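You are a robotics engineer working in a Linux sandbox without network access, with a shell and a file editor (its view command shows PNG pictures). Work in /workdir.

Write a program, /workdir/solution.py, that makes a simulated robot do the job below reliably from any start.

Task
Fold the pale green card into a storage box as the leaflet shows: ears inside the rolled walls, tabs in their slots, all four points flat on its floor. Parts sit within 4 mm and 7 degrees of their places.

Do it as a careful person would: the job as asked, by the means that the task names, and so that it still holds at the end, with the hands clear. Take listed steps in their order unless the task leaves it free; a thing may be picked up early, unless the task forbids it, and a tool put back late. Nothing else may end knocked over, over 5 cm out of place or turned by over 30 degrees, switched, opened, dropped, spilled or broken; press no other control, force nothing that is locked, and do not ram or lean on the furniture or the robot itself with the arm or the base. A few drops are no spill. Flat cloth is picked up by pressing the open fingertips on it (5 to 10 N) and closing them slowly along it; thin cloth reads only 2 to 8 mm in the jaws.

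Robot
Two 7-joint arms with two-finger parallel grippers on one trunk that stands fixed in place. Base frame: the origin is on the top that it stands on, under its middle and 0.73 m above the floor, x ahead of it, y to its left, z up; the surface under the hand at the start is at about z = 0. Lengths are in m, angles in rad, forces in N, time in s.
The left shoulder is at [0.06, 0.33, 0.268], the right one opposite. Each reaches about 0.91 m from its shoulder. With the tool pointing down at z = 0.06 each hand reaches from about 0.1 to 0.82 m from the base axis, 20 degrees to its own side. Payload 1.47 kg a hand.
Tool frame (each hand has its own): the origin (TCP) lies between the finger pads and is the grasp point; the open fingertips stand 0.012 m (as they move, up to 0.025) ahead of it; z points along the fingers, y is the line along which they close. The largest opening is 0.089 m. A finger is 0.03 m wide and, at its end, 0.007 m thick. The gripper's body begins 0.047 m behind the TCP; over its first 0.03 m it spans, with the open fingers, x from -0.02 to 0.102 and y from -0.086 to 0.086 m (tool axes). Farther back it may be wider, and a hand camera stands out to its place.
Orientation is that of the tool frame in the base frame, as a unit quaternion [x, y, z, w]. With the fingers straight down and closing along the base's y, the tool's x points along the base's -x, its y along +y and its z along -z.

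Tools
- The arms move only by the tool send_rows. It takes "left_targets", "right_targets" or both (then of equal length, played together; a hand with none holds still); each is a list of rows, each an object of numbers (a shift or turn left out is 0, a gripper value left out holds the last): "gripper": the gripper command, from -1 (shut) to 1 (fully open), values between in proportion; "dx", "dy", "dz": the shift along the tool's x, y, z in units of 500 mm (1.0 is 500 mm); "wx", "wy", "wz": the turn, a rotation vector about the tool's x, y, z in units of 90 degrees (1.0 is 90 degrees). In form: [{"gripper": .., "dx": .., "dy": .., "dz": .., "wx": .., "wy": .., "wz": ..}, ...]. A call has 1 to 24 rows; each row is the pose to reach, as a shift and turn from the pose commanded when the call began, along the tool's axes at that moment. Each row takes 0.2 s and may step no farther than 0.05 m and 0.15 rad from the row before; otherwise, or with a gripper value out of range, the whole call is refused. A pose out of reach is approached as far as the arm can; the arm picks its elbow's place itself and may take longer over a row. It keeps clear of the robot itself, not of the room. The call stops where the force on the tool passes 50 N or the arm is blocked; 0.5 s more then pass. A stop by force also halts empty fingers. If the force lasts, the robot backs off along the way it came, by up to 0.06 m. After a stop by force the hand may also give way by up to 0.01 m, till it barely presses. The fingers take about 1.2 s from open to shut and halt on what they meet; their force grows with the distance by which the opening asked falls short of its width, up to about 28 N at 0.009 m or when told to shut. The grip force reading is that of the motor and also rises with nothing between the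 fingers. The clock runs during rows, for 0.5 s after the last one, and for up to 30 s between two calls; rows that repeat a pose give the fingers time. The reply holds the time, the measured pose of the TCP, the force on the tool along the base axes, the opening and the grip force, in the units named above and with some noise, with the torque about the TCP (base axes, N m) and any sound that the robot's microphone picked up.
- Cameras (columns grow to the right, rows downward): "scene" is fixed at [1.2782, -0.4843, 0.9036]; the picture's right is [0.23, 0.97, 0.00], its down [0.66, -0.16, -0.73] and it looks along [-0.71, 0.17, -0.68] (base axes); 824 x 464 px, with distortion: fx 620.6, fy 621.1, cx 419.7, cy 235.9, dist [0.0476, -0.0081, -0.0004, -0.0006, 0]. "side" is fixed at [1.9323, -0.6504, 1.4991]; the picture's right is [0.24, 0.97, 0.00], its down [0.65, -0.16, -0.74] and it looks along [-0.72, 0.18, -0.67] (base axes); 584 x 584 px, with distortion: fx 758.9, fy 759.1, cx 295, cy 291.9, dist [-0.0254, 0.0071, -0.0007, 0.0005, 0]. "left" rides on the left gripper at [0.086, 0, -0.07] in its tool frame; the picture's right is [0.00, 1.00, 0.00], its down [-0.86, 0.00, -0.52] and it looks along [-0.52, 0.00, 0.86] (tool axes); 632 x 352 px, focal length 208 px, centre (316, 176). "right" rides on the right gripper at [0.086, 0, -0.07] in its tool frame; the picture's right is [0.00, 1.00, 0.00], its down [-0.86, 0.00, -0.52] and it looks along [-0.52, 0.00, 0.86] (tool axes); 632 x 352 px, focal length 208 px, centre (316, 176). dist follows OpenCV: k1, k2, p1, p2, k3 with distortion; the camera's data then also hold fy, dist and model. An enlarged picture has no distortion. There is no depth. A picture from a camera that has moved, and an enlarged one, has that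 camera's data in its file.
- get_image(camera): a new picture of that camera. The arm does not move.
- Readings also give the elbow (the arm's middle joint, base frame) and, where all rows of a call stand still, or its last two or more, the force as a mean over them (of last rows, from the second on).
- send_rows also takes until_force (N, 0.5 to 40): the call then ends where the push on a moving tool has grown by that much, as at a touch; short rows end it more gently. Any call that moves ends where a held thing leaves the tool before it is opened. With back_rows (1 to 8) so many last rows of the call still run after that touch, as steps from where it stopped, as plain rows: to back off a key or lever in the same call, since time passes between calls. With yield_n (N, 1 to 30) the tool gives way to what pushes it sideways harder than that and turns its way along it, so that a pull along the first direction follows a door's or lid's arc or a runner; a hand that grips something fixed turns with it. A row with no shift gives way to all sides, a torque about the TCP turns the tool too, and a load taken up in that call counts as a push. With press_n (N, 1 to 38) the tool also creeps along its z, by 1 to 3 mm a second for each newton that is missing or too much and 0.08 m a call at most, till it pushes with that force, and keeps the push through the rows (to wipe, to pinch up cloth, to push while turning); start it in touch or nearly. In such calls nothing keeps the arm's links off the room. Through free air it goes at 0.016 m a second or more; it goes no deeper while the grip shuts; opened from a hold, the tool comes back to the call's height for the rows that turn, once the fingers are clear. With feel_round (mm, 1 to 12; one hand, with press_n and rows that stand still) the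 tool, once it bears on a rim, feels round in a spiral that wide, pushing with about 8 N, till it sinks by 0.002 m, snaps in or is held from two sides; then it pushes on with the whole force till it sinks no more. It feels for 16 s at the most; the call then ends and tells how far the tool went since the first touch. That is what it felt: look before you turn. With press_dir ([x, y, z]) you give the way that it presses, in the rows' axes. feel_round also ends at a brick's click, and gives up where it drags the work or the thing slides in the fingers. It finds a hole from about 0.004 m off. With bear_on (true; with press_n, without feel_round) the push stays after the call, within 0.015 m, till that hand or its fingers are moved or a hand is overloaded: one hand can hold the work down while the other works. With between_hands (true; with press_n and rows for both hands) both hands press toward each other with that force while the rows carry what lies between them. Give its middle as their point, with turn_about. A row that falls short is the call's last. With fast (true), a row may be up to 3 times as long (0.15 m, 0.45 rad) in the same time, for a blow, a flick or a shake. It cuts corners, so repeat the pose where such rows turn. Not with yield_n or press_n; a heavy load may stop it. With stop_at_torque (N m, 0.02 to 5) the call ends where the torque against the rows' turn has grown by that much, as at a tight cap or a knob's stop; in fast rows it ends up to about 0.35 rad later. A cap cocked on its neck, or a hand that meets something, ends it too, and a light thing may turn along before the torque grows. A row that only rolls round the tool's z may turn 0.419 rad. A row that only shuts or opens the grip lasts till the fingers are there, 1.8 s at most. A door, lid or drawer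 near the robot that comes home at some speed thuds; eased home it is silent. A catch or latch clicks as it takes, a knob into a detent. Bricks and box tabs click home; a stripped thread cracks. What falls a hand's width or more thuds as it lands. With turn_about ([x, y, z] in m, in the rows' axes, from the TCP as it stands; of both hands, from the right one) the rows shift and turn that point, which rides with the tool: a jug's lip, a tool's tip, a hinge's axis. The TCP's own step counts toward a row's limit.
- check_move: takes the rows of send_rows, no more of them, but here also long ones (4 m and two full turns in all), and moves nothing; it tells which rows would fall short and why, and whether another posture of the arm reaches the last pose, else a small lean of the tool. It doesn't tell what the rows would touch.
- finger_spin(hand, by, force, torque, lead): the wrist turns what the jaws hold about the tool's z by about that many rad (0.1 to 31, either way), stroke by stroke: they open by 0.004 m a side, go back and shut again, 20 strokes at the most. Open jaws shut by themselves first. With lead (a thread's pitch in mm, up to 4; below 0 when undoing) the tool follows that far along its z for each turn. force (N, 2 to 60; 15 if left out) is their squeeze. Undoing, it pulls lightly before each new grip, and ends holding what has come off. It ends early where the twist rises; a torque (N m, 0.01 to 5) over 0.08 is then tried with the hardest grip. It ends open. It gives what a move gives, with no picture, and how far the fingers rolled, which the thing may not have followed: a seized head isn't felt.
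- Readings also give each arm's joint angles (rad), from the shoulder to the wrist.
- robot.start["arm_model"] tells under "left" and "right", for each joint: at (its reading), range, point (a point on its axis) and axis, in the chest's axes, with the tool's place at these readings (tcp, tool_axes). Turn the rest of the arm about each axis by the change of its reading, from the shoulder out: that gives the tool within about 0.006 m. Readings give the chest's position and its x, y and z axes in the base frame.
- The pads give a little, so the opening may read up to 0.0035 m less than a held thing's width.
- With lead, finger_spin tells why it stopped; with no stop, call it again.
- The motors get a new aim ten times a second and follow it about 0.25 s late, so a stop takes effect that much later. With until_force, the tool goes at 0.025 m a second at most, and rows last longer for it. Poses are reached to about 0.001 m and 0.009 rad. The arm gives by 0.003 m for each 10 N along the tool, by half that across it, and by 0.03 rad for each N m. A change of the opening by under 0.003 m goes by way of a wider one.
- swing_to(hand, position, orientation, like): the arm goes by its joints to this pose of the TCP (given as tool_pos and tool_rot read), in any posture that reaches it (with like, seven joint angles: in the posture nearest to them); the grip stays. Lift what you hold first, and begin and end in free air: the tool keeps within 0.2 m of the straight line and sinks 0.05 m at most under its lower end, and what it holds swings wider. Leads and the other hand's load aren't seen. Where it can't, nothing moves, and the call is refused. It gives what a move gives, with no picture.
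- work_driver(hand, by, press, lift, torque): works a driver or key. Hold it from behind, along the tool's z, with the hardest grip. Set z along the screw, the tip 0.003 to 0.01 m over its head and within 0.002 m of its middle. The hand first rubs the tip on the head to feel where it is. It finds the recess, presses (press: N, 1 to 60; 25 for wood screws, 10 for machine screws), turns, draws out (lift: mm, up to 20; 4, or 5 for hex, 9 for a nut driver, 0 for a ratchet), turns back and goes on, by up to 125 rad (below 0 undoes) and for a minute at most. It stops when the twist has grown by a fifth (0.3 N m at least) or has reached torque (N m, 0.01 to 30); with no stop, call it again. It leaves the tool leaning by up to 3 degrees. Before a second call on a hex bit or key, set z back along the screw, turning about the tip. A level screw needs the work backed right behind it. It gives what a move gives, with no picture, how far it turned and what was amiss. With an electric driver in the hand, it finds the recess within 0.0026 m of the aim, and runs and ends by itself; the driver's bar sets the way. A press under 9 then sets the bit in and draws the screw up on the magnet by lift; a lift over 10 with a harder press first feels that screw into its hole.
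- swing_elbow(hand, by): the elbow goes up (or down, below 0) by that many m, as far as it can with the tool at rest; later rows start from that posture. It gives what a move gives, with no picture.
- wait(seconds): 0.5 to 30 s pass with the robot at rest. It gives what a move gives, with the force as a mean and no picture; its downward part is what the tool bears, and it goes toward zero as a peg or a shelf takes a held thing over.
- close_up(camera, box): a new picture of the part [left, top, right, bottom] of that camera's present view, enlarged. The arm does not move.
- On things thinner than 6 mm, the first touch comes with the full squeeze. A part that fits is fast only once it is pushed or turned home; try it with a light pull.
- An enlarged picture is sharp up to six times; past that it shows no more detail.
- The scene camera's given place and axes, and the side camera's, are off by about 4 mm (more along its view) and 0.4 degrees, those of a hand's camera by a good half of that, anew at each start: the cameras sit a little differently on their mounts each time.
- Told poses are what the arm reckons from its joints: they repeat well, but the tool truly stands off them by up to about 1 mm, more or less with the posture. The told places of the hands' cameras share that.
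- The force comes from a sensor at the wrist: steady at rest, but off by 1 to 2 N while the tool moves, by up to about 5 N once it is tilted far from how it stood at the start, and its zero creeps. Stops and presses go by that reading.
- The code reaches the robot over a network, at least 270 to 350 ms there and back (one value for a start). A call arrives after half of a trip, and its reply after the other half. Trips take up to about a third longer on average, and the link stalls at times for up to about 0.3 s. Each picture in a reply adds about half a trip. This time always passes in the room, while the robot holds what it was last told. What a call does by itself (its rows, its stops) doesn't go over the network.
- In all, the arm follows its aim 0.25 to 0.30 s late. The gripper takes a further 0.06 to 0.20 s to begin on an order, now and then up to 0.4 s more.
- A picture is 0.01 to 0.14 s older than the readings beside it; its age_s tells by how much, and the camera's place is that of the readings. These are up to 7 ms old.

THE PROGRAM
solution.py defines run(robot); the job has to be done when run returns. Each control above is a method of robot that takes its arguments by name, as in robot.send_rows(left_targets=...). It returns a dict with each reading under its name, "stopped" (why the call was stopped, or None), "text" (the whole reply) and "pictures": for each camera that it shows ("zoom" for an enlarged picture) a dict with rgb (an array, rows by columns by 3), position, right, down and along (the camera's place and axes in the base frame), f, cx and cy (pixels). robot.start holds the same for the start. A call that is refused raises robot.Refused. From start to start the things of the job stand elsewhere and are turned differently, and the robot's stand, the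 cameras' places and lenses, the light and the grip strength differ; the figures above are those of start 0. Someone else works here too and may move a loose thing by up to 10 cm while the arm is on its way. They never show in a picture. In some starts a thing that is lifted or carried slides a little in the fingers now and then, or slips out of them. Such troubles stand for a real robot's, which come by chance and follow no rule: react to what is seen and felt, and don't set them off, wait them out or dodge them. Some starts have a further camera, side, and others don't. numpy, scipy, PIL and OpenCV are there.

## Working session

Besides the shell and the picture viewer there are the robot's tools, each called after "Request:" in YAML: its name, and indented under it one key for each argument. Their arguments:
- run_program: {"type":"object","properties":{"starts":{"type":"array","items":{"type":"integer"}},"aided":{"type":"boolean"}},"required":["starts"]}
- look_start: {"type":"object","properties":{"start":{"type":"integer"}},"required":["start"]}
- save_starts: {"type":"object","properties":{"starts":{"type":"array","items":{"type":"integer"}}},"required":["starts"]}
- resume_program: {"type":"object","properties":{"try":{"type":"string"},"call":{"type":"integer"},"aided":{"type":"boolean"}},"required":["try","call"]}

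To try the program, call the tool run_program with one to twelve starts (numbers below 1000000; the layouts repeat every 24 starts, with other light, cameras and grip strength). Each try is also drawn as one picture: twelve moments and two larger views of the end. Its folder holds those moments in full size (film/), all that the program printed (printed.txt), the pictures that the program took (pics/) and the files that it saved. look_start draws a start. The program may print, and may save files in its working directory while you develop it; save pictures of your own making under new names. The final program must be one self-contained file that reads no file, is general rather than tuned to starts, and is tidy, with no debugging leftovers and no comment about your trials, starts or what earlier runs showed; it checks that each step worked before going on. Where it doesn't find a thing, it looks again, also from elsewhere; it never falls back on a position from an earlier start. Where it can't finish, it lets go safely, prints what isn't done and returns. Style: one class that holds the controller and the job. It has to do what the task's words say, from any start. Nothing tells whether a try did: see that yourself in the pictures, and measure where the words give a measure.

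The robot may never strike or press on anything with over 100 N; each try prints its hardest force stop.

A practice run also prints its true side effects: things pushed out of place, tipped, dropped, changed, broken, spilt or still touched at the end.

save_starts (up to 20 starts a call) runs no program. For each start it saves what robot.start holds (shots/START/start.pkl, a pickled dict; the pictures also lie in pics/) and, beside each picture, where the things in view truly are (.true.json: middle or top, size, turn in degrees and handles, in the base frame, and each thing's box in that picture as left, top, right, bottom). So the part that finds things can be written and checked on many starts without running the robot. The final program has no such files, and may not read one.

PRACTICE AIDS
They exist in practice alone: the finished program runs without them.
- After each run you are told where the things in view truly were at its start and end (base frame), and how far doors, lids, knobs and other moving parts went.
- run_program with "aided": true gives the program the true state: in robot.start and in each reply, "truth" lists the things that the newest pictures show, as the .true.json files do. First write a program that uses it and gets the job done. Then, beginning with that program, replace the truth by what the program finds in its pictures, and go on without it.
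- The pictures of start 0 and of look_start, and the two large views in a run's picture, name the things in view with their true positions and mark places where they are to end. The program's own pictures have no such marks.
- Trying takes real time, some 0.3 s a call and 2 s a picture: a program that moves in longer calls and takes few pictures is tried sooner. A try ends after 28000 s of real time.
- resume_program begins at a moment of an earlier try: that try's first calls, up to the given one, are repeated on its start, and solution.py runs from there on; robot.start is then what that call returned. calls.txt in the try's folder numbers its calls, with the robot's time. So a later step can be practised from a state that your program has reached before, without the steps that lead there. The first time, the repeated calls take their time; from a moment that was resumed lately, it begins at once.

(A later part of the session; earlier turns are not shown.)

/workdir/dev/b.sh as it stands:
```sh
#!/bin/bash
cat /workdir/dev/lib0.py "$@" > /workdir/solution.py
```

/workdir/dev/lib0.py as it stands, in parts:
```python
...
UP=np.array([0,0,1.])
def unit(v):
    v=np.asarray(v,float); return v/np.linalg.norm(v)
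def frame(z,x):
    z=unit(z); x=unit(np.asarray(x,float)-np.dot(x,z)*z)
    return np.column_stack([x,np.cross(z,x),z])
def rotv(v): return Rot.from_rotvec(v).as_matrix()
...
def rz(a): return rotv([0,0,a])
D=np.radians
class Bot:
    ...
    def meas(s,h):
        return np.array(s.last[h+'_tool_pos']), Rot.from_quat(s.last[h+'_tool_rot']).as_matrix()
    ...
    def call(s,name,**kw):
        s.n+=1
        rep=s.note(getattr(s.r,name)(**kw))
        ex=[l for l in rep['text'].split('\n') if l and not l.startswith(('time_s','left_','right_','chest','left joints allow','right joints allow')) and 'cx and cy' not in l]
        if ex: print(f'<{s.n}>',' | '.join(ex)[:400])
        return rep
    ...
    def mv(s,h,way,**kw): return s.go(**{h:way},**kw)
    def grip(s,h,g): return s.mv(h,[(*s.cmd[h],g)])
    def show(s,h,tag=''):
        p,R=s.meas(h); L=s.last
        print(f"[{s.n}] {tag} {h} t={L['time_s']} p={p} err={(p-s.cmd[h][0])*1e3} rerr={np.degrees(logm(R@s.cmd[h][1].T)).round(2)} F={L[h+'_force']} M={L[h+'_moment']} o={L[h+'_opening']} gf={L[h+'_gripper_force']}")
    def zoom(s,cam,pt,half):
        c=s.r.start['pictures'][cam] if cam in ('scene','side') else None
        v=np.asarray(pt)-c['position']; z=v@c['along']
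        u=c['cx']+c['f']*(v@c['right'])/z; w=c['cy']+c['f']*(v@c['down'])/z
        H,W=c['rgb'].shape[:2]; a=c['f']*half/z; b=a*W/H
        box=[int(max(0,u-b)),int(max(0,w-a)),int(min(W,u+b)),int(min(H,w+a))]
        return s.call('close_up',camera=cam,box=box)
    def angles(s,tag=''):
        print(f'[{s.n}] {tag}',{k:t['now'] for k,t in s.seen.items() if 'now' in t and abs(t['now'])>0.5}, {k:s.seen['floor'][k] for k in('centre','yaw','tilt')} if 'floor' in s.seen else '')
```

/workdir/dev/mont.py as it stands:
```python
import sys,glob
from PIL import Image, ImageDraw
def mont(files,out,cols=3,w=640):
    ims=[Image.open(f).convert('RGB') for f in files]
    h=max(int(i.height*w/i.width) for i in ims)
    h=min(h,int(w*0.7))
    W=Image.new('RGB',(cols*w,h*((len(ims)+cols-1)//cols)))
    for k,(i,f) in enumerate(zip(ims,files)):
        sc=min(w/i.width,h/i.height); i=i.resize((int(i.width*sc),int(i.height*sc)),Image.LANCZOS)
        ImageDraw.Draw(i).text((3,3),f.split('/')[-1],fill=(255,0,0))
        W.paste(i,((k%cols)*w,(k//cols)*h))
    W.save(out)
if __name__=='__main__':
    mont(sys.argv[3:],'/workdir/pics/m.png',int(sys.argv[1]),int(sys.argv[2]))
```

Request:
run_program:
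  starts: [2]
  aided: true

```text
start 2: the program ran to its end; ended at 37 s after 22 calls; force stops 0; side effects: none; picture: runs/008_start2/film.png
truly, at the start (base frame, m): pale green storage box middle [0.512, -0.332, 0.01], turned 178.0 degrees; storage box leaflet middle [0.331, -0.502, 0.142], turned 133.0 degrees; pale green storage box right far ear middle [0.431, -0.401, 0.01], turned to -0.0 degrees (shut 90.0, open 0.0); pale green storage box back rim middle [0.509, -0.439, 0.01], turned to -0.0 degrees (shut 90.0, open 0.0); pale green storage box back inner wall middle [0.508, -0.465, 0.01], turned to -0.0 degrees (shut 90.0, open 0.0); storage box board middle [0.452, -0.388, 0.005], turned 133.0 degrees; pale green storage box back wall middle [0.51, -0.412, 0.01], turned to -0.0 degrees (shut 90.0, open 0.0); pale green storage box back point middle [0.507, -0.505, 0.01], turned to -0.0 degrees (shut -90.0, open 0.0); pale green storage box right wall middle [0.432, -0.329, 0.01], turned to -0.0 degrees (shut 90.0, open 0.0); pale green storage box right rim middle [0.405, -0.328, 0.01], turned to -0.0 degrees (shut 90.0, open 0.0); pale green storage box right inner wall middle [0.378, -0.328, 0.01], turned to -0.0 degrees (shut 90.0, open 0.0); pale green storage box right point middle [0.338, -0.327, 0.01], turned to -0.0 degrees (shut -90.0, open 0.0); pale green storage box left near ear middle [0.589, -0.406, 0.01], turned to -0.0 degrees (shut 90.0, open 0.0); pale green storage box front point middle [0.517, -0.158, 0.01], turned to -0.0 degrees (shut -90.0, open 0.0); pale green storage box right near ear middle [0.435, -0.257, 0.01], turned to -0.0 degrees (shut 90.0, open 0.0); pale green storage box left wall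 middle [0.592, -0.334, 0.01], turned to -0.0 degrees (shut 90.0, open 0.0)
truly, at the end (base frame, m): pale green storage box middle [0.512, -0.342, 0.01], turned 178.0 degrees; pale green storage box front point middle [0.517, -0.168, 0.01], turned to -0.0 degrees (shut -90.0, open 0.0); pale green storage box front inner wall middle [0.515, -0.208, 0.01], turned to 0.0 degrees (shut 90.0, open 0.0); pale green storage box front rim middle [0.515, -0.235, 0.01], turned to 0.0 degrees (shut 90.0, open 0.0); pale green storage box front wall middle [0.514, -0.262, 0.01], turned to -0.0 degrees (shut 90.0, open 0.0); pale green storage box left far ear middle [0.593, -0.272, 0.01], turned to 0.0 degrees (shut 90.0, open 0.0); pale green storage box right near ear middle [0.434, -0.268, 0.01], turned to 0.0 degrees (shut 90.0, open 0.0); pale green storage box left wall middle [0.592, -0.344, 0.01], turned to -0.0 degrees (shut 90.0, open 0.0); pale green storage box right wall middle [0.432, -0.34, 0.01], turned to -0.0 degrees (shut 90.0, open 0.0); pale green storage box left rim middle [0.619, -0.345, 0.01], turned to -0.0 degrees (shut 90.0, open 0.0); pale green storage box right rim middle [0.404, -0.339, 0.01], turned to 0.0 degrees (shut 90.0, open 0.0); pale green storage box left inner wall middle [0.645, -0.346, 0.01], turned to -0.0 degrees (shut 90.0, open 0.0); pale green storage box right inner wall middle [0.378, -0.338, 0.01], turned to 0.0 degrees (shut 90.0, open 0.0); storage box board middle [0.452, -0.388, 0.005], turned 133.0 degrees; pale green storage box left point middle [0.685, -0.347, 0.01], turned to -0.0 degrees (shut -90.0, open 0.0); pale green storage box right point middle [0.338, -0.337, 0.01], turned to -0.0 degrees (shut -90.0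, open 0.0)
truly, parts that move: pale green storage box right far ear turns from 90 (shut) to 0 (open) degrees: -0 at the start, -0 to -0 on the way, -0 at the end; pale green storage box back rim turns from 90 (shut) to 0 (open) degrees: -0 at the start, -0 to -0 on the way, -0 at the end; pale green storage box back inner wall turns from 90 (shut) to 0 (open) degrees: -0 at the start, -0 to -0 on the way, -0 at the end; pale green storage box back wall turns from 90 (shut) to 0 (open) degrees: -0 at the start, -0 to -0 on the way, -0 at the end; pale green storage box back point turns from -90 (shut) to 0 (open) degrees: -0 at the start, -0 to -0 on the way, -0 at the end; pale green storage box right wall turns from 90 (shut) to 0 (open) degrees: -0 at the start, -0 to -0 on the way, -0 at the end; pale green storage box right rim turns from 90 (shut) to 0 (open) degrees: -0 at the start, -0 to -0 on the way, 0 at the end; pale green storage box right inner wall turns from 90 (shut) to 0 (open) degrees: -0 at the start, -0 to -0 on the way, 0 at the end
d out of reach, approached as far as the arm can: row 1
[-1.468, -0.408, 1.552, 2.087, 0.459, 1.105, 3.037] [0.0999, -0.2101, 0.5369]
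[-1.651, -0.881, 1.96, 2.009, 1.004, 1.005, 2.967] [0.1279, -0.096, 0.439]
<6> stopped in row 14 (right hand): the force on the tool changed by as much as was asked; the commanded pose now lies on the row's line, as far along as the tool got
[6] touch right t=13.1 p=[ 0.5199 -0.1122  0.0331] err=[0. 0. 0.] rerr=[0. 0. 0.] F=[0.0, -0.4, 0.2] M=[0.07, 0.02, 0.02] o=0.0 gf=18.1
[7]  right t=14.3 p=[ 0.5199 -0.1122  0.0331] err=[ 0.2221 -0.066  -0.4   ] rerr=[-0.   -0.11  0.05] F=[0.0, -0.5, 0.4] M=[0.07, 0.01, 0.02] o=0.0 gf=18.5
[8] y0.214 right t=17.0 p=[ 0.5197 -0.1183  0.0331] err=[ 0.2315 -0.1696 -0.4   ] rerr=[-0.   -0.11  0.05] F=[0.1, -0.4, -0.3] M=[0.04, 0.02, 0.01] o=0.0 gf=17.7
[0.08, -0.34, -0.39]
[9]  {} {'centre': [0.512, -0.332, 0.01], 'yaw': 178.0, 'tilt': 0}
[10] y0.21 right t=19.9 p=[ 0.519 -0.122  0.033] err=[-0.3289  0.1279 -0.5   ] rerr=[-0.   -0.11  0.05] F=[0.0, -0.5, -0.1] M=[0.06, 0.02, 0.01] o=0.0 gf=18.9
[-0.03, -0.4, -0.25]
[11]  {} {'centre': [0.512, -0.332, 0.01], 'yaw': 178.0, 'tilt': 0}
[12] y0.207 right t=22.8 p=[ 0.5189 -0.1247  0.0327] err=[-0.3242  0.4261 -0.8   ] rerr=[-0.   -0.11  0.05] F=[0.2, -0.3, -0.3] M=[0.05, 0.03, 0.01] o=0.0 gf=18.9
[0.26, -0.38, -0.2]
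[13]  {} {'centre': [0.512, -0.334, 0.01], 'yaw': 178.0, 'tilt': 0}
[14] y0.2 right t=26.5 p=[ 0.5186 -0.1322  0.0332] err=[-0.3799 -0.0782 -0.3   ] rerr=[-0.   -0.11  0.05] F=[0.4, -0.5, 0.0] M=[0.08, 0.07, 0.02] o=0.0 gf=19.4
[0.4, -0.42, 0.02]
[15]  {} {'centre': [0.512, -0.342, 0.01], 'yaw': 178.0, 'tilt': 0}
[16] dz0.002 right t=29.2 p=[ 0.5188 -0.133   0.0355] err=[-0.145   0.1212  0.    ] rerr=[-0.   -0.23  0.05] F=[0.0, -0.3, -0.1] M=[0.05, 0.01, 0.01] o=0.0 gf=18.3
[0.06, -0.33, -0.18]
[17]  {} {'centre': [0.512, -0.342, 0.01], 'yaw': 178.0, 'tilt': 0}
[18] dz0.005 right t=32.1 p=[ 0.519  -0.1346  0.0385] err=[0.1073 0.0203 0.    ] rerr=[-0.   -0.23  0.05] F=[-0.3, -0.5, -0.1] M=[0.06, -0.04, 0.02] o=0.0 gf=18.4
[-0.24, -0.52, -0.15]
[19]  {} {'centre': [0.512, -0.342, 0.01], 'yaw': 178.0, 'tilt': 0}
[20] dz0.01 right t=35.4 p=[ 0.519  -0.1372  0.0437] err=[ 0.1946 -0.0812  0.2   ] rerr=[-0.   -0.23  0.05] F=[0.2, -0.4, -0.3] M=[0.06, 0.03, 0.02] o=0.0 gf=18.3
[0.14, -0.49, -0.25]
[21]  {} {'centre': [0.512, -0.342, 0.01], 'yaw': 178.0, 'tilt': 0}
<22> taken
[22]  {} {'centre': [0.512, -0.342, 0.01], 'yaw': 178.0, 'tilt': 0}
```

```bash
cd /workdir
cat > dev/e4.py <<'E'
def run(robot):
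    b=Bot(robot)
    T=b.truth; c=np.array(T['floor']['centre']); yaw=D(T['floor']['yaw']-180)
    ex=rz(yaw)[:,0]; ey=rz(yaw)[:,1]
    P=lambda x,y,z: np.array([c[0],c[1],0])+x*ex+y*ey+[0,0,z]
    TIP=0.0243
    R0=frame([0,0,-1],-ex)
    J=lambda h: print(h,b.last[h+'_joint angles'],b.last[h+'_elbow'])
    pl,Rl=b.cmd['left']; pr,Rr=b.cmd['right']
    b.mv('left',[([0.5,0.1,0.25],R0,-1)])
    b.mv('right',[(pr+[0.06,0.06,0],Rr,-1),(P(0,-0.04,0.15),R0),(P(0,-0.04,0.042),R0)]); J('right')
    b.mv('right',[(P(0,-0.04,0.03),R0)],until_force=2,step=0.001)
    b.mv('right',[b.cmd['right']]*4,press_n=8,bear_on=True); b.show('right')
    h='left'
    b.mv(h,[(P(0,0.22,0.12),R0,-1),(P(0,0.22,0.042),R0)]); J(h)
    b.mv(h,[(P(0,0.22,0.025),R0)],until_force=2,step=0.001); b.show(h,'touch')
    z=b.meas(h)[0][2]+0.0005
    b.mv(h,[(P(0,0.214,z),R0)]*3); b.show(h)
    b.mv(h,[(P(0,0.204,z),R0)],until_force=2,step=0.0005); b.show(h,'edge')
    p=b.cmd[h][0]; y=(p-P(0,0,0))@ey; print('y',y)
    for dz,dy in ((0,0.0005),(0.003,0.0007),(0.01,0.0015),(0.02,0.004),(0.03,0.008),(0.045,0.017),(0.06,0.03)):
        b.mv(h,[(P(0,y-dy,z+dz),R0)]*3,step=0.002); b.show(h,f'dz{dz}'); print(b.last.get('left_mean force'))
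        b.zoom('scene',P(0,0.12,0.04),0.08); b.angles()
    b.mv(h,[(P(0,y+0.02,z+0.06),R0)]*3,step=0.005)
    b.zoom('scene',P(0,0.12,0.04),0.08); b.angles()
E
dev/b.sh dev/e4.py
```

```text
(no output)
```

Request:
run_program:
  starts: [2]
  aided: true

```text
start 2: the program ran to its end; ended at 46 s after 24 calls; force stops 0; side effects: storage is still touched; picture: runs/009_start2/film.png
truly, at the start (base frame, m): pale green storage box middle [0.512, -0.332, 0.01], turned 178.0 degrees; storage box leaflet middle [0.331, -0.502, 0.142], turned 133.0 degrees; pale green storage box right far ear middle [0.431, -0.401, 0.01], turned to -0.0 degrees (shut 90.0, open 0.0); pale green storage box back rim middle [0.509, -0.439, 0.01], turned to -0.0 degrees (shut 90.0, open 0.0); pale green storage box back inner wall middle [0.508, -0.465, 0.01], turned to -0.0 degrees (shut 90.0, open 0.0); storage box board middle [0.452, -0.388, 0.005], turned 133.0 degrees; pale green storage box back wall middle [0.51, -0.412, 0.01], turned to -0.0 degrees (shut 90.0, open 0.0); pale green storage box back point middle [0.507, -0.505, 0.01], turned to -0.0 degrees (shut -90.0, open 0.0); pale green storage box right wall middle [0.432, -0.329, 0.01], turned to -0.0 degrees (shut 90.0, open 0.0); pale green storage box right rim middle [0.405, -0.328, 0.01], turned to -0.0 degrees (shut 90.0, open 0.0); pale green storage box right inner wall middle [0.378, -0.328, 0.01], turned to -0.0 degrees (shut 90.0, open 0.0); pale green storage box right point middle [0.338, -0.327, 0.01], turned to -0.0 degrees (shut -90.0, open 0.0); pale green storage box left near ear middle [0.589, -0.406, 0.01], turned to -0.0 degrees (shut 90.0, open 0.0); pale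 green storage box front point middle [0.517, -0.158, 0.01], turned to -0.0 degrees (shut -90.0, open 0.0); pale green storage box right near ear middle [0.435, -0.257, 0.01], turned to -0.0 degrees (shut 90.0, open 0.0); pale green storage box left wall middle [0.592, -0.334, 0.01], turned to -0.0 degrees (shut 90.0, open 0.0)
truly, at the end (base frame, m): pale green storage box middle [0.513, -0.333, 0.01], turned 178.0 degrees; pale green storage box back wall middle [0.511, -0.413, 0.01], turned to 0.0 degrees (shut 90.0, open 0.0); storage box board middle [0.452, -0.388, 0.005], turned 133.0 degrees; pale green storage box back rim middle [0.51, -0.44, 0.01], turned to -0.0 degrees (shut 90.0, open 0.0); pale green storage box left near ear middle [0.59, -0.407, 0.01], turned to 0.0 degrees (shut 90.0, open 0.0); pale green storage box right far ear middle [0.431, -0.402, 0.01], turned to 0.0 degrees (shut 90.0, open 0.0); pale green storage box left wall middle [0.593, -0.335, 0.01], turned to 0.0 degrees (shut 90.0, open 0.0); pale green storage box right wall middle [0.433, -0.33, 0.01], turned to 0.0 degrees (shut 90.0, open 0.0); pale green storage box back inner wall middle [0.509, -0.466, 0.01], turned to -0.0 degrees (shut 90.0, open 0.0); pale green storage box front point middle [0.518, -0.159, 0.013], turned to 9.6 degrees (shut -90.0, open 0.0); pale green storage box left rim middle [0.62, -0.336, 0.01], turned to -0.0 degrees (shut 90.0, open 0.0); pale green storage box right rim middle [0.405, -0.329, 0.01], turned to -0.0 degrees (shut 90.0, open 0.0); pale green storage box front wall middle [0.515, -0.252, 0.01], turned to 0.3 degrees (shut 90.0, open 0.0); pale green storage box front inner wall middle [0.517, -0.199, 0.01], turned to -0.4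 degrees (shut 90.0, open 0.0); pale green storage box back point middle [0.508, -0.506, 0.01], turned to -0.0 degrees (shut -90.0, open 0.0); pale green storage box left far ear middle [0.594, -0.263, 0.01], turned to -0.0 degrees (shut 90.0, open 0.0)
truly, parts that move: pale green storage box right far ear turns from 90 (shut) to 0 (open) degrees: -0 at the start, -0 to -0 on the way, 0 at the end; pale green storage box back rim turns from 90 (shut) to 0 (open) degrees: -0 at the start, -0 to -0 on the way, -0 at the end; pale green storage box back inner wall turns from 90 (shut) to 0 (open) degrees: -0 at the start, -0 to -0 on the way, -0 at the end; pale green storage box back wall turns from 90 (shut) to 0 (open) degrees: -0 at the start, -0 to -0 on the way, 0 at the end; pale green storage box back point turns from -90 (shut) to 0 (open) degrees: -0 at the start, -0 to -0 on the way, -0 at the end; pale green storage box right wall turns from 90 (shut) to 0 (open) degrees: -0 at the start, -0 to -0 on the way, 0 at the end; pale green storage box right rim turns from 90 (shut) to 0 (open) degrees: -0 at the start, -0 to -0 on the way, -0 at the end; pale green storage box right inner wall turns from 90 (shut) to 0 (open) degrees: -0 at the start, -0 to -0 on the way, -0 at the end
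.01, -0.02, 0.0] o=0.0 gf=18.5
<8> stopped in row 14 (left hand): the force on the tool changed by as much as was asked; the commanded pose now lies on the row's line, as far along as the tool got
[8] edge left t=20.8 p=[ 0.5199 -0.123   0.0335] err=[0. 0. 0.] rerr=[0. 0. 0.] F=[0.1, 0.9, 0.0] M=[0.04, -0.02, 0.0] o=0.0 gf=18.9
y 0.20914838887094078
[9] dz0 left t=22.3 p=[ 0.5186 -0.1229  0.0334] err=[-0.6817  0.5787 -0.1   ] rerr=[-0.22  0.35  0.17] F=[0.8, 2.3, 0.0] M=[0.07, -0.05, 0.0] o=0.0 gf=18.3
[0.97, 1.95, -0.09]
[10]  {} {'centre': [0.512, -0.332, 0.01], 'yaw': 179.0, 'tilt': 0}
[11] dz0.003 left t=24.7 p=[ 0.5188 -0.1231  0.0368] err=[-0.4747  0.5786  0.3   ] rerr=[-0.22  0.35  0.17] F=[0.5, 1.3, -0.1] M=[0.04, -0.02, 0.0] o=0.0 gf=18.3
[0.19, 2.07, -0.07]
[12]  {'front point': 0.6} {'centre': [0.512, -0.332, 0.01], 'yaw': 178.0, 'tilt': 0}
[13] dz0.01 left t=27.4 p=[ 0.5188 -0.1239  0.0432] err=[-0.4468  0.5781 -0.3   ] rerr=[-0.22  0.46  0.05] F=[-0.4, 2.6, 0.1] M=[0.08, -0.02, -0.01] o=0.0 gf=18.8
[-0.27, 2.53, -0.02]
[14]  {'front point': 2.1, 'front inner wall': 1.8, 'front rim': 1.8, 'front wall': 0.8} {'centre': [0.512, -0.332, 0.01], 'yaw': 178.0, 'tilt': 0}
[15] dz0.02 left t=30.5 p=[ 0.5189 -0.1258  0.0541] err=[-0.2596  1.1766  0.6   ] rerr=[-0.11  0.46  0.05] F=[-0.4, 3.7, 0.7] M=[0.07, -0.01, -0.01] o=0.0 gf=18.8
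[-0.38, 3.09, 0.48]
[16]  {'front point': 5.6, 'front inner wall': 4.2, 'front rim': 4.0, 'front wall': 0.9} {'centre': [0.512, -0.332, 0.01], 'yaw': 178.0, 'tilt': 0}
[17] dz0.03 left t=33.7 p=[ 0.519  -0.1296  0.0645] err=[-0.02    1.3741  1.    ] rerr=[-0.22  0.35  0.05] F=[-0.8, 3.6, 1.0] M=[0.07, 0.01, -0.01] o=0.0 gf=18.9
[-0.79, 3.52, 1.04]
[18]  {'front point': 10.7, 'front inner wall': 7.4, 'front rim': 6.9} {'centre': [0.513, -0.332, 0.01], 'yaw': 178.0, 'tilt': 0}
[19] dz0.045 left t=37.4 p=[ 0.5192 -0.139   0.0805] err=[0.4941 0.9687 2.    ] rerr=[-0.23  0.23  0.17] F=[0.3, 2.9, 1.2] M=[0.06, -0.03, 0.0] o=0.0 gf=18.6
[0.28, 2.65, 1.1]
[20]  {'front point': 22.7, 'front inner wall': 10.1, 'front rim': 9.6} {'centre': [0.513, -0.333, 0.01], 'yaw': 178.0, 'tilt': 0}
[21] dz0.06 left t=41.3 p=[ 0.5178 -0.1525  0.0935] err=[-0.4522  0.4607  0.    ] rerr=[-0.34  0.35  0.05] F=[0.0, 0.0, -0.1] M=[0.0, 0.01, -0.01] o=0.0 gf=18.6
[0.05, -0.05, -0.15]
[22]  {'front point': 9.6} {'centre': [0.513, -0.333, 0.01], 'yaw': 178.0, 'tilt': 0}
[24]  {'front point': 9.6} {'centre': [0.513, -0.333, 0.01], 'yaw': 178.0, 'tilt': 0}
```

```bash
cd /workdir; R=runs/009_start2; head -c 1200 $R/printed.txt; python3 dev/mont.py 3 560 $(ls $R/pics/*.png | tail -n 6 )
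```

```text
right [-2.265, -0.476, 2.18, 2.272, 0.639, 0.688, 2.623] [0.196, -0.234, 0.5151]
<3> stopped in row 9 (right hand): the force on the tool changed by as much as was asked; the commanded pose now lies on the row's line, as far along as the tool got
[4]  right t=9.4 p=[ 0.5112 -0.3726  0.0351] err=[0. 0. 0.] rerr=[0. 0. 0.] F=[-1.8, 0.0, 6.9] M=[0.07, 0.03, 0.02] o=0.0 gf=16.7
left [0.632, 0.796, 0.182, 1.445, -0.166, 0.918, -2.316] [0.2529, 0.1779, 0.4359]
<6> stopped in row 11 (left hand): the force on the tool changed by as much as was asked; the commanded pose now lies on the row's line, as far along as the tool got
[6] touch left t=15.3 p=[ 0.5203 -0.1121  0.033 ] err=[0. 0. 0.] rerr=[0. 0. 0.] F=[0.0, 0.1, 0.4] M=[0.01, 0.02, 0.0] o=0.0 gf=16.7
[7]  left t=16.9 p=[ 0.5197 -0.1183  0.0332] err=[ 0.2315 -0.1696 -0.3   ] rerr=[ 0.11 -0.12  0.05] F=[-0.1, 0.0, 0.2] M=[-0.01, -0.02, 0.0] o=0.0 gf=18.5
<8> stopped in row 14 (left hand): the force on the tool changed by as much as was asked; the commanded pose now lies on the row's line, as far along as the tool got
[8] edge left t=20.8 p=[ 0.5199 -0.123   0.0335] err=[0. 0. 0.] rerr=[0. 0. 0.] F=[0.1, 0.9, 0.0] M=[0.04, -0.02, 0.0] o=
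```

View /workdir/pics/m.png

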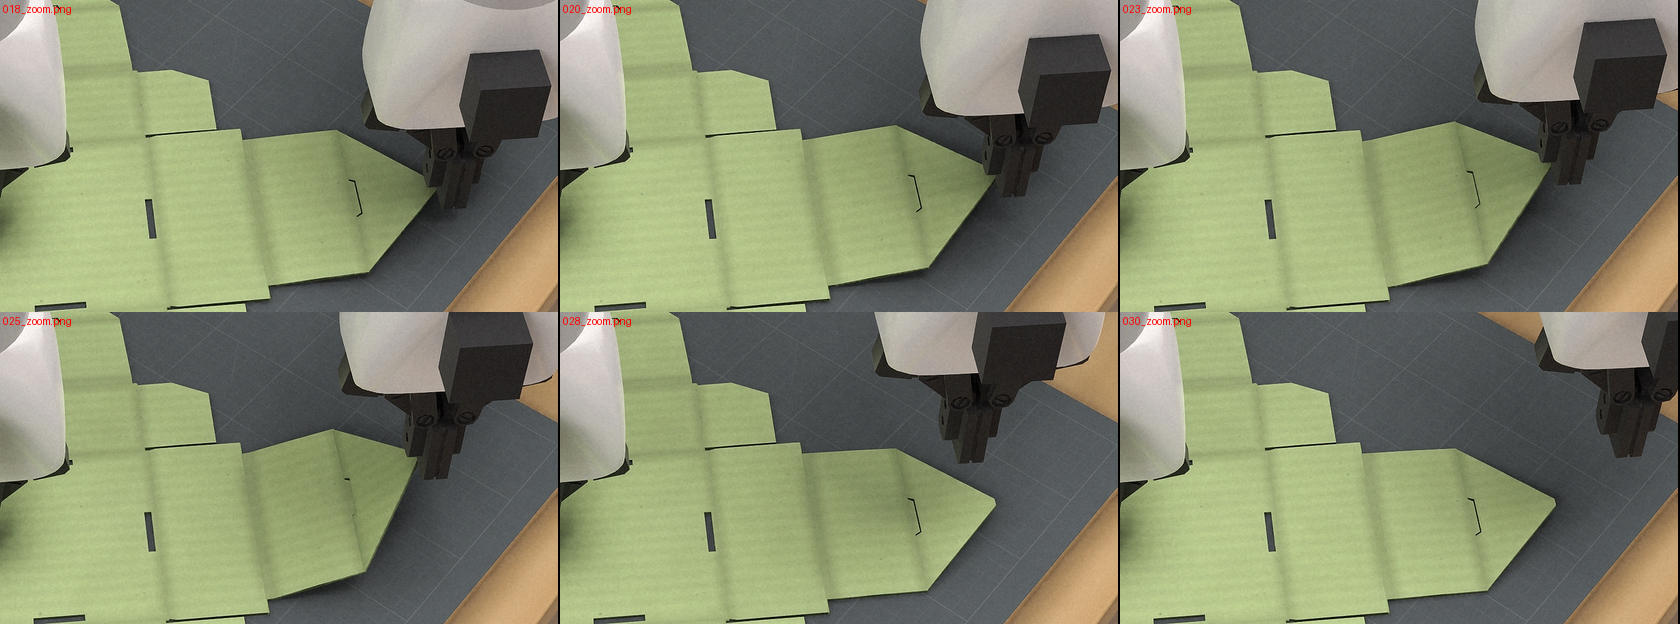

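```bash
cd /workdir
cat > dev/e5.py <<'E'
def run(robot):
    b=Bot(robot)
    T=b.truth; c=np.array(T['floor']['centre']); yaw=D(T['floor']['yaw']-180)
    ex=rz(yaw)[:,0]; ey=rz(yaw)[:,1]
    P=lambda x,y,z: np.array([c[0],c[1],0])+x*ex+y*ey+[0,0,z]
    R0=frame([0,0,-1],-ex)
    pr,Rr=b.cmd['right']; h='right'
    b.mv('left',[([0.4,0.25,0.3],R0,-1)])
    b.mv('right',[(pr+[0.06,0.06,0],Rr,-1),(P(0,0,0.15),R0)])
    for tag,R,g,tip in (('open',R0,1,0.012),('rollx',rotv(ex*D(-20))@R0,-1,0.025),('rolly',rotv(ey*D(20))@R0,-1,0.025)):
        c[:]=b.truth['floor']['centre']
        o=-R[:,2]*tip
        b.mv(h,[(P(0,0,0.05)+o,R,g)]*7+[(P(0,0,0.022)+o,R,g)])
        b.mv(h,[(P(0,0,0.0)+o,R)],until_force=2,step=0.001); b.show(h,tag)
        b.mv(h,[b.cmd[h]]*4,press_n=4); p=b.cmd[h][0]
        b.mv(h,[(p+0.02*ey,R)],press_n=4,step=0.002); b.show(h,tag)
        b.zoom('scene',P(0,0,0.02),0.1); b.angles()
        b.mv(h,[(b.cmd[h][0]+[0,0,0.03],R)])
E
dev/b.sh dev/e5.py
cat > dev/kin.py <<'E'
import pickle,numpy as np
from scipy.spatial.transform import Rotation as Rot
np.set_printoptions(precision=3, suppress=True, linewidth=160)
ST=pickle.load(open('/workdir/shots/2/start.pkl','rb'))
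def rod(a,t):
    K=np.array([[0,-a[2],a[1]],[a[2],0,-a[0]],[-a[1],a[0],0]]); return np.eye(3)+np.sin(t)*K+(1-np.cos(t))*K@K
class Arm:
    def __init__(s,h,st=ST):
        m=st['arm_model'][h]; o=np.array(st['chest position'])
        s.q0=np.array(m['at']); s.lim=np.array(m['range']); s.pt=np.array(m['point'])+o
        s.ax=np.array(m['axis']); s.ax/=np.linalg.norm(s.ax,axis=1)[:,None]; s.tcp=np.array(m['tcp'])+o; s.R=np.array(m['tool_axes']).T
    def fk(s,q):
        R=np.eye(3); t=np.zeros(3); pts=[];axs=[]
        for i in range(7):
            pts.append(R@s.pt[i]+t); axs.append(R@s.ax[i])
            r=rod(s.ax[i],q[i]-s.q0[i]); t=t+R@(s.pt[i]-r@s.pt[i]); R=R@r
        return R@s.tcp+t,R@s.R,np.array(pts),np.array(axs)
    def ik(s,p,R,q=None,it=80,up=0.0):
        q=(s.q0 if q is None else q).copy()
        for _ in range(it):
            P,Q,pts,axs=s.fk(q)
            e=np.r_[p-P,0.3*Rot.from_matrix(R@Q.T).as_rotvec()]
            J=np.vstack([np.cross(axs,P-pts).T,0.3*axs.T])
            Ji=J.T@np.linalg.inv(J@J.T+2e-4*np.eye(6)); dq=Ji@e
            if up:
                g=np.r_[np.cross(axs[:3],pts[3]-pts[:3])[:,2],0,0,0,0]; dq+=up*(np.eye(7)-np.linalg.pinv(J)@J)@g
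            dq*=min(1,0.3/np.abs(dq).max())
            q=np.clip(q+dq,s.lim[:,0]+0.03,s.lim[:,1]-0.03)
            if np.abs(dq).max()<1e-4: break
        return q,np.linalg.norm(e)
if __name__=='__main__':
    for h in('left','right'):
        a=Arm(h); P,R,pts,axs=a.fk(np.zeros(7)); print(h,P,'\n',R,'\n',pts,'\n',axs)
    a=Arm('right'); print(a.fk(np.array([-2.042, -0.634, 2.032, 2.253, 0.857, 0.778, 2.531]))[:3])
E
python3 dev/kin.py
```

```text
left [-0.041  0.33   1.15 ] 
 [[-1. -0.  0.]
 [ 0. -1.  0.]
 [ 0.  0.  1.]] 
 [[ 0.06   0.33   0.268]
 [ 0.06   0.33   0.268]
 [ 0.06   0.33   0.561]
 [ 0.113  0.33   0.561]
 [ 0.035  0.33   0.903]
 [ 0.035  0.33   0.903]
 [-0.041  0.33   1.   ]] 
 [[ 0.  0. -1.]
 [ 0.  1.  0.]
 [-0. -0. -1.]
 [-0.  1.  0.]
 [-0.  0. -1.]
 [ 0.  1.  0.]
 [-0. -0. -1.]]
right [-0.041 -0.33   1.15 ] 
 [[-1.  0. -0.]
 [-0. -1.  0.]
 [-0.  0.  1.]] 
 [[ 0.06  -0.33   0.268]
 [ 0.06  -0.33   0.268]
 [ 0.06  -0.33   0.561]
 [ 0.113 -0.33   0.561]
 [ 0.035 -0.33   0.904]
 [ 0.035 -0.33   0.904]
 [-0.041 -0.33   1.001]] 
 [[ 0.  0.  1.]
 [-0.  1.  0.]
 [-0.  0.  1.]
 [-0.  1. -0.]
 [-0.  0.  1.]
 [-0.  1. -0.]
 [-0.  0.  1.]]
(array([ 0.512, -0.333,  0.035]), array([[-1.   , -0.004, -0.001],
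       [-0.004,  1.   ,  0.   ],
       [ 0.001,  0.   , -1.   ]]), array([[ 0.06 , -0.33 ,  0.268],
       [ 0.06 , -0.33 ,  0.268],
       [ 0.139, -0.175,  0.504],
       [ 0.189, -0.18 ,  0.49 ],
       [ 0.45 , -0.29 ,  0.282],
       [ 0.45 , -0.29 ,  0.282],
       [ 0.512, -0.333,  0.185]]))
```

Request:
run_program:
  starts: [2]
  aided: true

```text
start 2: the program ran to its end; ended at 44 s after 20 calls; force stops 0; side effects: none; picture: runs/010_start2/film.png
truly, at the start (base frame, m): pale green storage box middle [0.512, -0.332, 0.01], turned 178.0 degrees; storage box leaflet middle [0.331, -0.502, 0.142], turned 133.0 degrees; pale green storage box right far ear middle [0.431, -0.401, 0.01], turned to -0.0 degrees (shut 90.0, open 0.0); pale green storage box back rim middle [0.509, -0.439, 0.01], turned to -0.0 degrees (shut 90.0, open 0.0); pale green storage box back inner wall middle [0.508, -0.465, 0.01], turned to -0.0 degrees (shut 90.0, open 0.0); storage box board middle [0.452, -0.388, 0.005], turned 133.0 degrees; pale green storage box back wall middle [0.51, -0.412, 0.01], turned to -0.0 degrees (shut 90.0, open 0.0); pale green storage box back point middle [0.507, -0.505, 0.01], turned to -0.0 degrees (shut -90.0, open 0.0); pale green storage box right wall middle [0.432, -0.329, 0.01], turned to -0.0 degrees (shut 90.0, open 0.0); pale green storage box right rim middle [0.405, -0.328, 0.01], turned to -0.0 degrees (shut 90.0, open 0.0); pale green storage box right inner wall middle [0.378, -0.328, 0.01], turned to -0.0 degrees (shut 90.0, open 0.0); pale green storage box right point middle [0.338, -0.327, 0.01], turned to -0.0 degrees (shut -90.0, open 0.0); pale green storage box left near ear middle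 [0.589, -0.406, 0.01], turned to -0.0 degrees (shut 90.0, open 0.0); pale green storage box front point middle [0.517, -0.158, 0.01], turned to -0.0 degrees (shut -90.0, open 0.0); pale green storage box right near ear middle [0.435, -0.257, 0.01], turned to -0.0 degrees (shut 90.0, open 0.0); pale green storage box left wall middle [0.592, -0.334, 0.01], turned to -0.0 degrees (shut 90.0, open 0.0)
truly, at the end (base frame, m): pale green storage box middle [0.512, -0.331, 0.01], turned 178.0 degrees; pale green storage box front wall middle [0.514, -0.251, 0.01], turned to 0.0 degrees (shut 90.0, open 0.0); pale green storage box left wall middle [0.592, -0.334, 0.01], turned to 0.0 degrees (shut 90.0, open 0.0); pale green storage box front rim middle [0.515, -0.224, 0.01], turned to -0.0 degrees (shut 90.0, open 0.0); pale green storage box left far ear middle [0.594, -0.262, 0.01], turned to 0.0 degrees (shut 90.0, open 0.0); pale green storage box right wall middle [0.432, -0.329, 0.01], turned to 0.0 degrees (shut 90.0, open 0.0); pale green storage box back wall middle [0.51, -0.411, 0.01], turned to 0.0 degrees (shut 90.0, open 0.0); pale green storage box left rim middle [0.62, -0.334, 0.01], turned to -0.0 degrees (shut 90.0, open 0.0); pale green storage box right near ear middle [0.435, -0.257, 0.01], turned to 0.0 degrees (shut 90.0, open 0.0); storage box board middle [0.452, -0.388, 0.005], turned 133.0 degrees; pale green storage box front inner wall middle [0.516, -0.198, 0.01], turned to -0.0 degrees (shut 90.0, open 0.0); pale green storage box left near ear middle [0.589, -0.406, 0.01], turned to 0.0 degrees (shut 90.0, open 0.0); pale green storage box right rim middle [0.405, -0.328, 0.01], turned to -0.0 degrees (shut 90.0, open 0.0); pale green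 storage box right far ear middle [0.431, -0.401, 0.01], turned to 0.0 degrees (shut 90.0, open 0.0); pale green storage box back rim middle [0.509, -0.439, 0.01], turned to -0.0 degrees (shut 90.0, open 0.0); pale green storage box left inner wall middle [0.646, -0.335, 0.01], turned to -0.0 degrees (shut 90.0, open 0.0)
truly, parts that move: pale green storage box right far ear turns from 90 (shut) to 0 (open) degrees: -0 at the start, -0 to -0 on the way, 0 at the end; pale green storage box back rim turns from 90 (shut) to 0 (open) degrees: -0 at the start, -0 to -0 on the way, -0 at the end; pale green storage box back inner wall turns from 90 (shut) to 0 (open) degrees: -0 at the start, -0 to -0 on the way, -0 at the end; pale green storage box back wall turns from 90 (shut) to 0 (open) degrees: -0 at the start, -0 to -0 on the way, 0 at the end; pale green storage box back point turns from -90 (shut) to 0 (open) degrees: -0 at the start, -0 to -0 on the way, -0 at the end; pale green storage box right wall turns from 90 (shut) to 0 (open) degrees: -0 at the start, -0 to -0 on the way, 0 at the end; pale green storage box right rim turns from 90 (shut) to 0 (open) degrees: -0 at the start, -0 to -0 on the way, -0 at the end; pale green storage box right inner wall turns from 90 (shut) to 0 (open) degrees: -0 at the start, -0 to -0 on the way, -0 at the end
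<4> stopped in row 13 (right hand): the force on the tool changed by as much as was asked; the commanded pose now lies on the row's line, as far along as the tool got
[4] open right t=12.4 p=[ 0.5121 -0.332   0.0233] err=[0. 0. 0.] rerr=[0. 0. 0.] F=[0.3, -0.3, 0.4] M=[0.09, 0.03, 0.01] o=0.0888 gf=0.1
[6] open right t=17.0 p=[ 0.5132 -0.3142  0.0228] err=[0. 0. 0.] rerr=[0. 0. 0.] F=[0.1, -2.9, 4.8] M=[-0.09, 0.05, 0.02] o=0.0895 gf=1.5
[7]  {} {'centre': [0.512, -0.331, 0.01], 'yaw': 178.0, 'tilt': 0}
<10> stopped in row 12 (right hand): the force on the tool changed by as much as was asked; the commanded pose now lies on the row's line, as far along as the tool got
[10] rollx right t=24.9 p=[ 0.5118 -0.3213  0.0347] err=[0. 0. 0.] rerr=[0. 0. 0.] F=[-0.1, 0.0, 0.4] M=[0.02, 0.03, 0.01] o=0.0 gf=18.1
[12] rollx right t=29.5 p=[ 0.5138 -0.3046  0.0342] err=[0. 0. 0.] rerr=[0. 0. 0.] F=[0.0, -3.7, 5.4] M=[-0.09, 0.02, 0.03] o=0.0 gf=18.8
[13]  {} {'centre': [0.512, -0.331, 0.01], 'yaw': 178.0, 'tilt': 0}
OFF right 0.004980963762164907 [-1.696, -0.925, 1.824, 2.197, 0.74, 0.895, 2.854]
<16> stopped in row 10 (right hand): the force on the tool changed by as much as was asked; the commanded pose now lies on the row's line, as far along as the tool got
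[16] rolly right t=37.1 p=[ 0.5213 -0.332   0.039 ] err=[0. 0. 0.] rerr=[0. 0. 0.] F=[0.1, -0.3, 0.5] M=[0.07, 0.06, -0.02] o=0.0 gf=17.0
[18] rolly right t=41.8 p=[ 0.5209 -0.3132  0.0388] err=[0. 0. 0.] rerr=[0. 0. 0.] F=[0.4, -2.6, 3.6] M=[0.02, 0.06, -0.03] o=0.0 gf=17.4
[19]  {} {'centre': [0.512, -0.331, 0.01], 'yaw': 178.0, 'tilt': 0}
```

```bash
cd /workdir
cat >> dev/lib0.py <<'E'
def tipof(o): return np.sqrt(.055**2-(o/2-.009)**2)-.0299
def gcmd(o): return float(np.clip(o/0.0888*2-1,-1,1))
ZB=0.009
class KF:
    "card frame: x along the working flap, z up from the board"
    def __init__(s,c,ang):
        s.o=np.array([c[0],c[1],ZB]); s.R=rz(ang); s.ang=ang
    def p(s,x,y,z): return s.o+s.R@np.array([x,y,z])*1e-3
    def v(s,x,y,z): return s.R@np.array([x,y,z],float)
    def inv(s,p): return s.R.T@(np.asarray(p)-s.o)*1e3
    def tool(s,r,z,t,o,side,cam=1,y=0):
        "pose that puts the end of the outer (side=1) / inner (-1) pad or the middle (0) at (r,z); t tilt deg"
        t=D(t); zt=s.v(-np.sin(t),0,-np.cos(t)); n=s.v(np.cos(t),0,-np.sin(t))
        return s.p(r,y,z)-zt*tipof(o*1e-3)-n*side*o*0.5e-3, frame(zt,s.v(0,cam,0))
def chain(w,be):
    w,be=D(w),D(be); e=lambda a:np.array([np.cos(a),np.sin(a)])
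    return np.array([55,1.])+50*e(w)+5*e(w+be/2)+47*e(w+be)
E
cat > dev/e6.py <<'E'
def run(robot):
    b=Bot(robot); W,H='left','right'
    T=b.truth; K=KF(T['floor']['centre'],D(T['floor']['yaw']+180))
    J=lambda h: print(h,b.last[h+'_joint angles'],b.last[h+'_elbow'])
    def look(tag,half=0.09,z=50,x=50):
        b.zoom('scene',K.p(x,0,z),half); b.angles(tag)
    cam=1
    b.mv(W,[(*K.tool(215,150,4,60,1,cam),gcmd(0.06))]); J(W)
    # holder
    az=unit([0.06,-0.33,0]-K.o*[1,1,0]); t=D(40)
    zt=-az*np.sin(t)-UP*np.cos(t); RH=frame(zt,np.cross(UP,az))
    hp=lambda z: K.p(-35,0,z)-zt*0.0244
    b.mv(H,[([0.25,0.1,0.28],b.cmd[H][1],-1),(hp(120)+0.03*az,RH),(hp(16),RH)]); J(H); b.show(H)
    b.mv(H,[(hp(0),RH)],until_force=2,step=0.001); b.show(H)
    b.mv(H,[b.cmd[H]]*4,press_n=6,press_dir=list(map(float,RH.T@-UP)),bear_on=True); b.show(H)
    b.mv(W,[K.tool(212,8,4,60,1,cam)]); J(W); b.show(W)
    b.mv(W,[K.tool(212,-5,4,60,1,cam)],until_force=1.5,step=0.001); b.show(W)
    dz=(b.meas(W)[0]-K.tool(212,0,4,60,1,cam)[0])[2]*1e3; print('dz',dz)
    z0=dz+0.3
    b.mv(W,[K.tool(206,z0,4,60,1,cam)]*2)
    b.mv(W,[K.tool(196,z0,4,60,1,cam)],until_force=1.5,step=0.0005); b.show(W)
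    r0=K.inv(b.meas(W)[0]-K.tool(0,z0,4,60,1,cam)[0]+K.o)[0]; print('r0',r0)
    look('edge',x=150,z=10)
    L=r0-55
    def arc(a,dr,t): return K.tool(55+(L-dr)*np.cos(D(a)),z0+(L-dr)*np.sin(D(a)),t,60,1,cam)
    b.mv(W,[arc(0,0.6,4),arc(2,0.9,4),arc(5,1.5,10),arc(10,3,20)],step=0.003,turn=0.04); b.show(W); look('a10',x=150)
    b.mv(W,[arc(15,4.5,28),arc(20,7,30),arc(30,14,30)],step=0.006,turn=0.06); b.show(W); look('a30',x=130)
    b.mv(W,[arc(40,20,30),arc(50,24,28),arc(58,25,20)],step=0.008,turn=0.06); b.show(W); look('a58',x=100,z=80)
    b.grip(W,-1); b.show(W); look('pinch',x=90,z=80)
    b.call('get_image',camera=W)
E
dev/b.sh dev/e6.py
```

```text
(no output)
```

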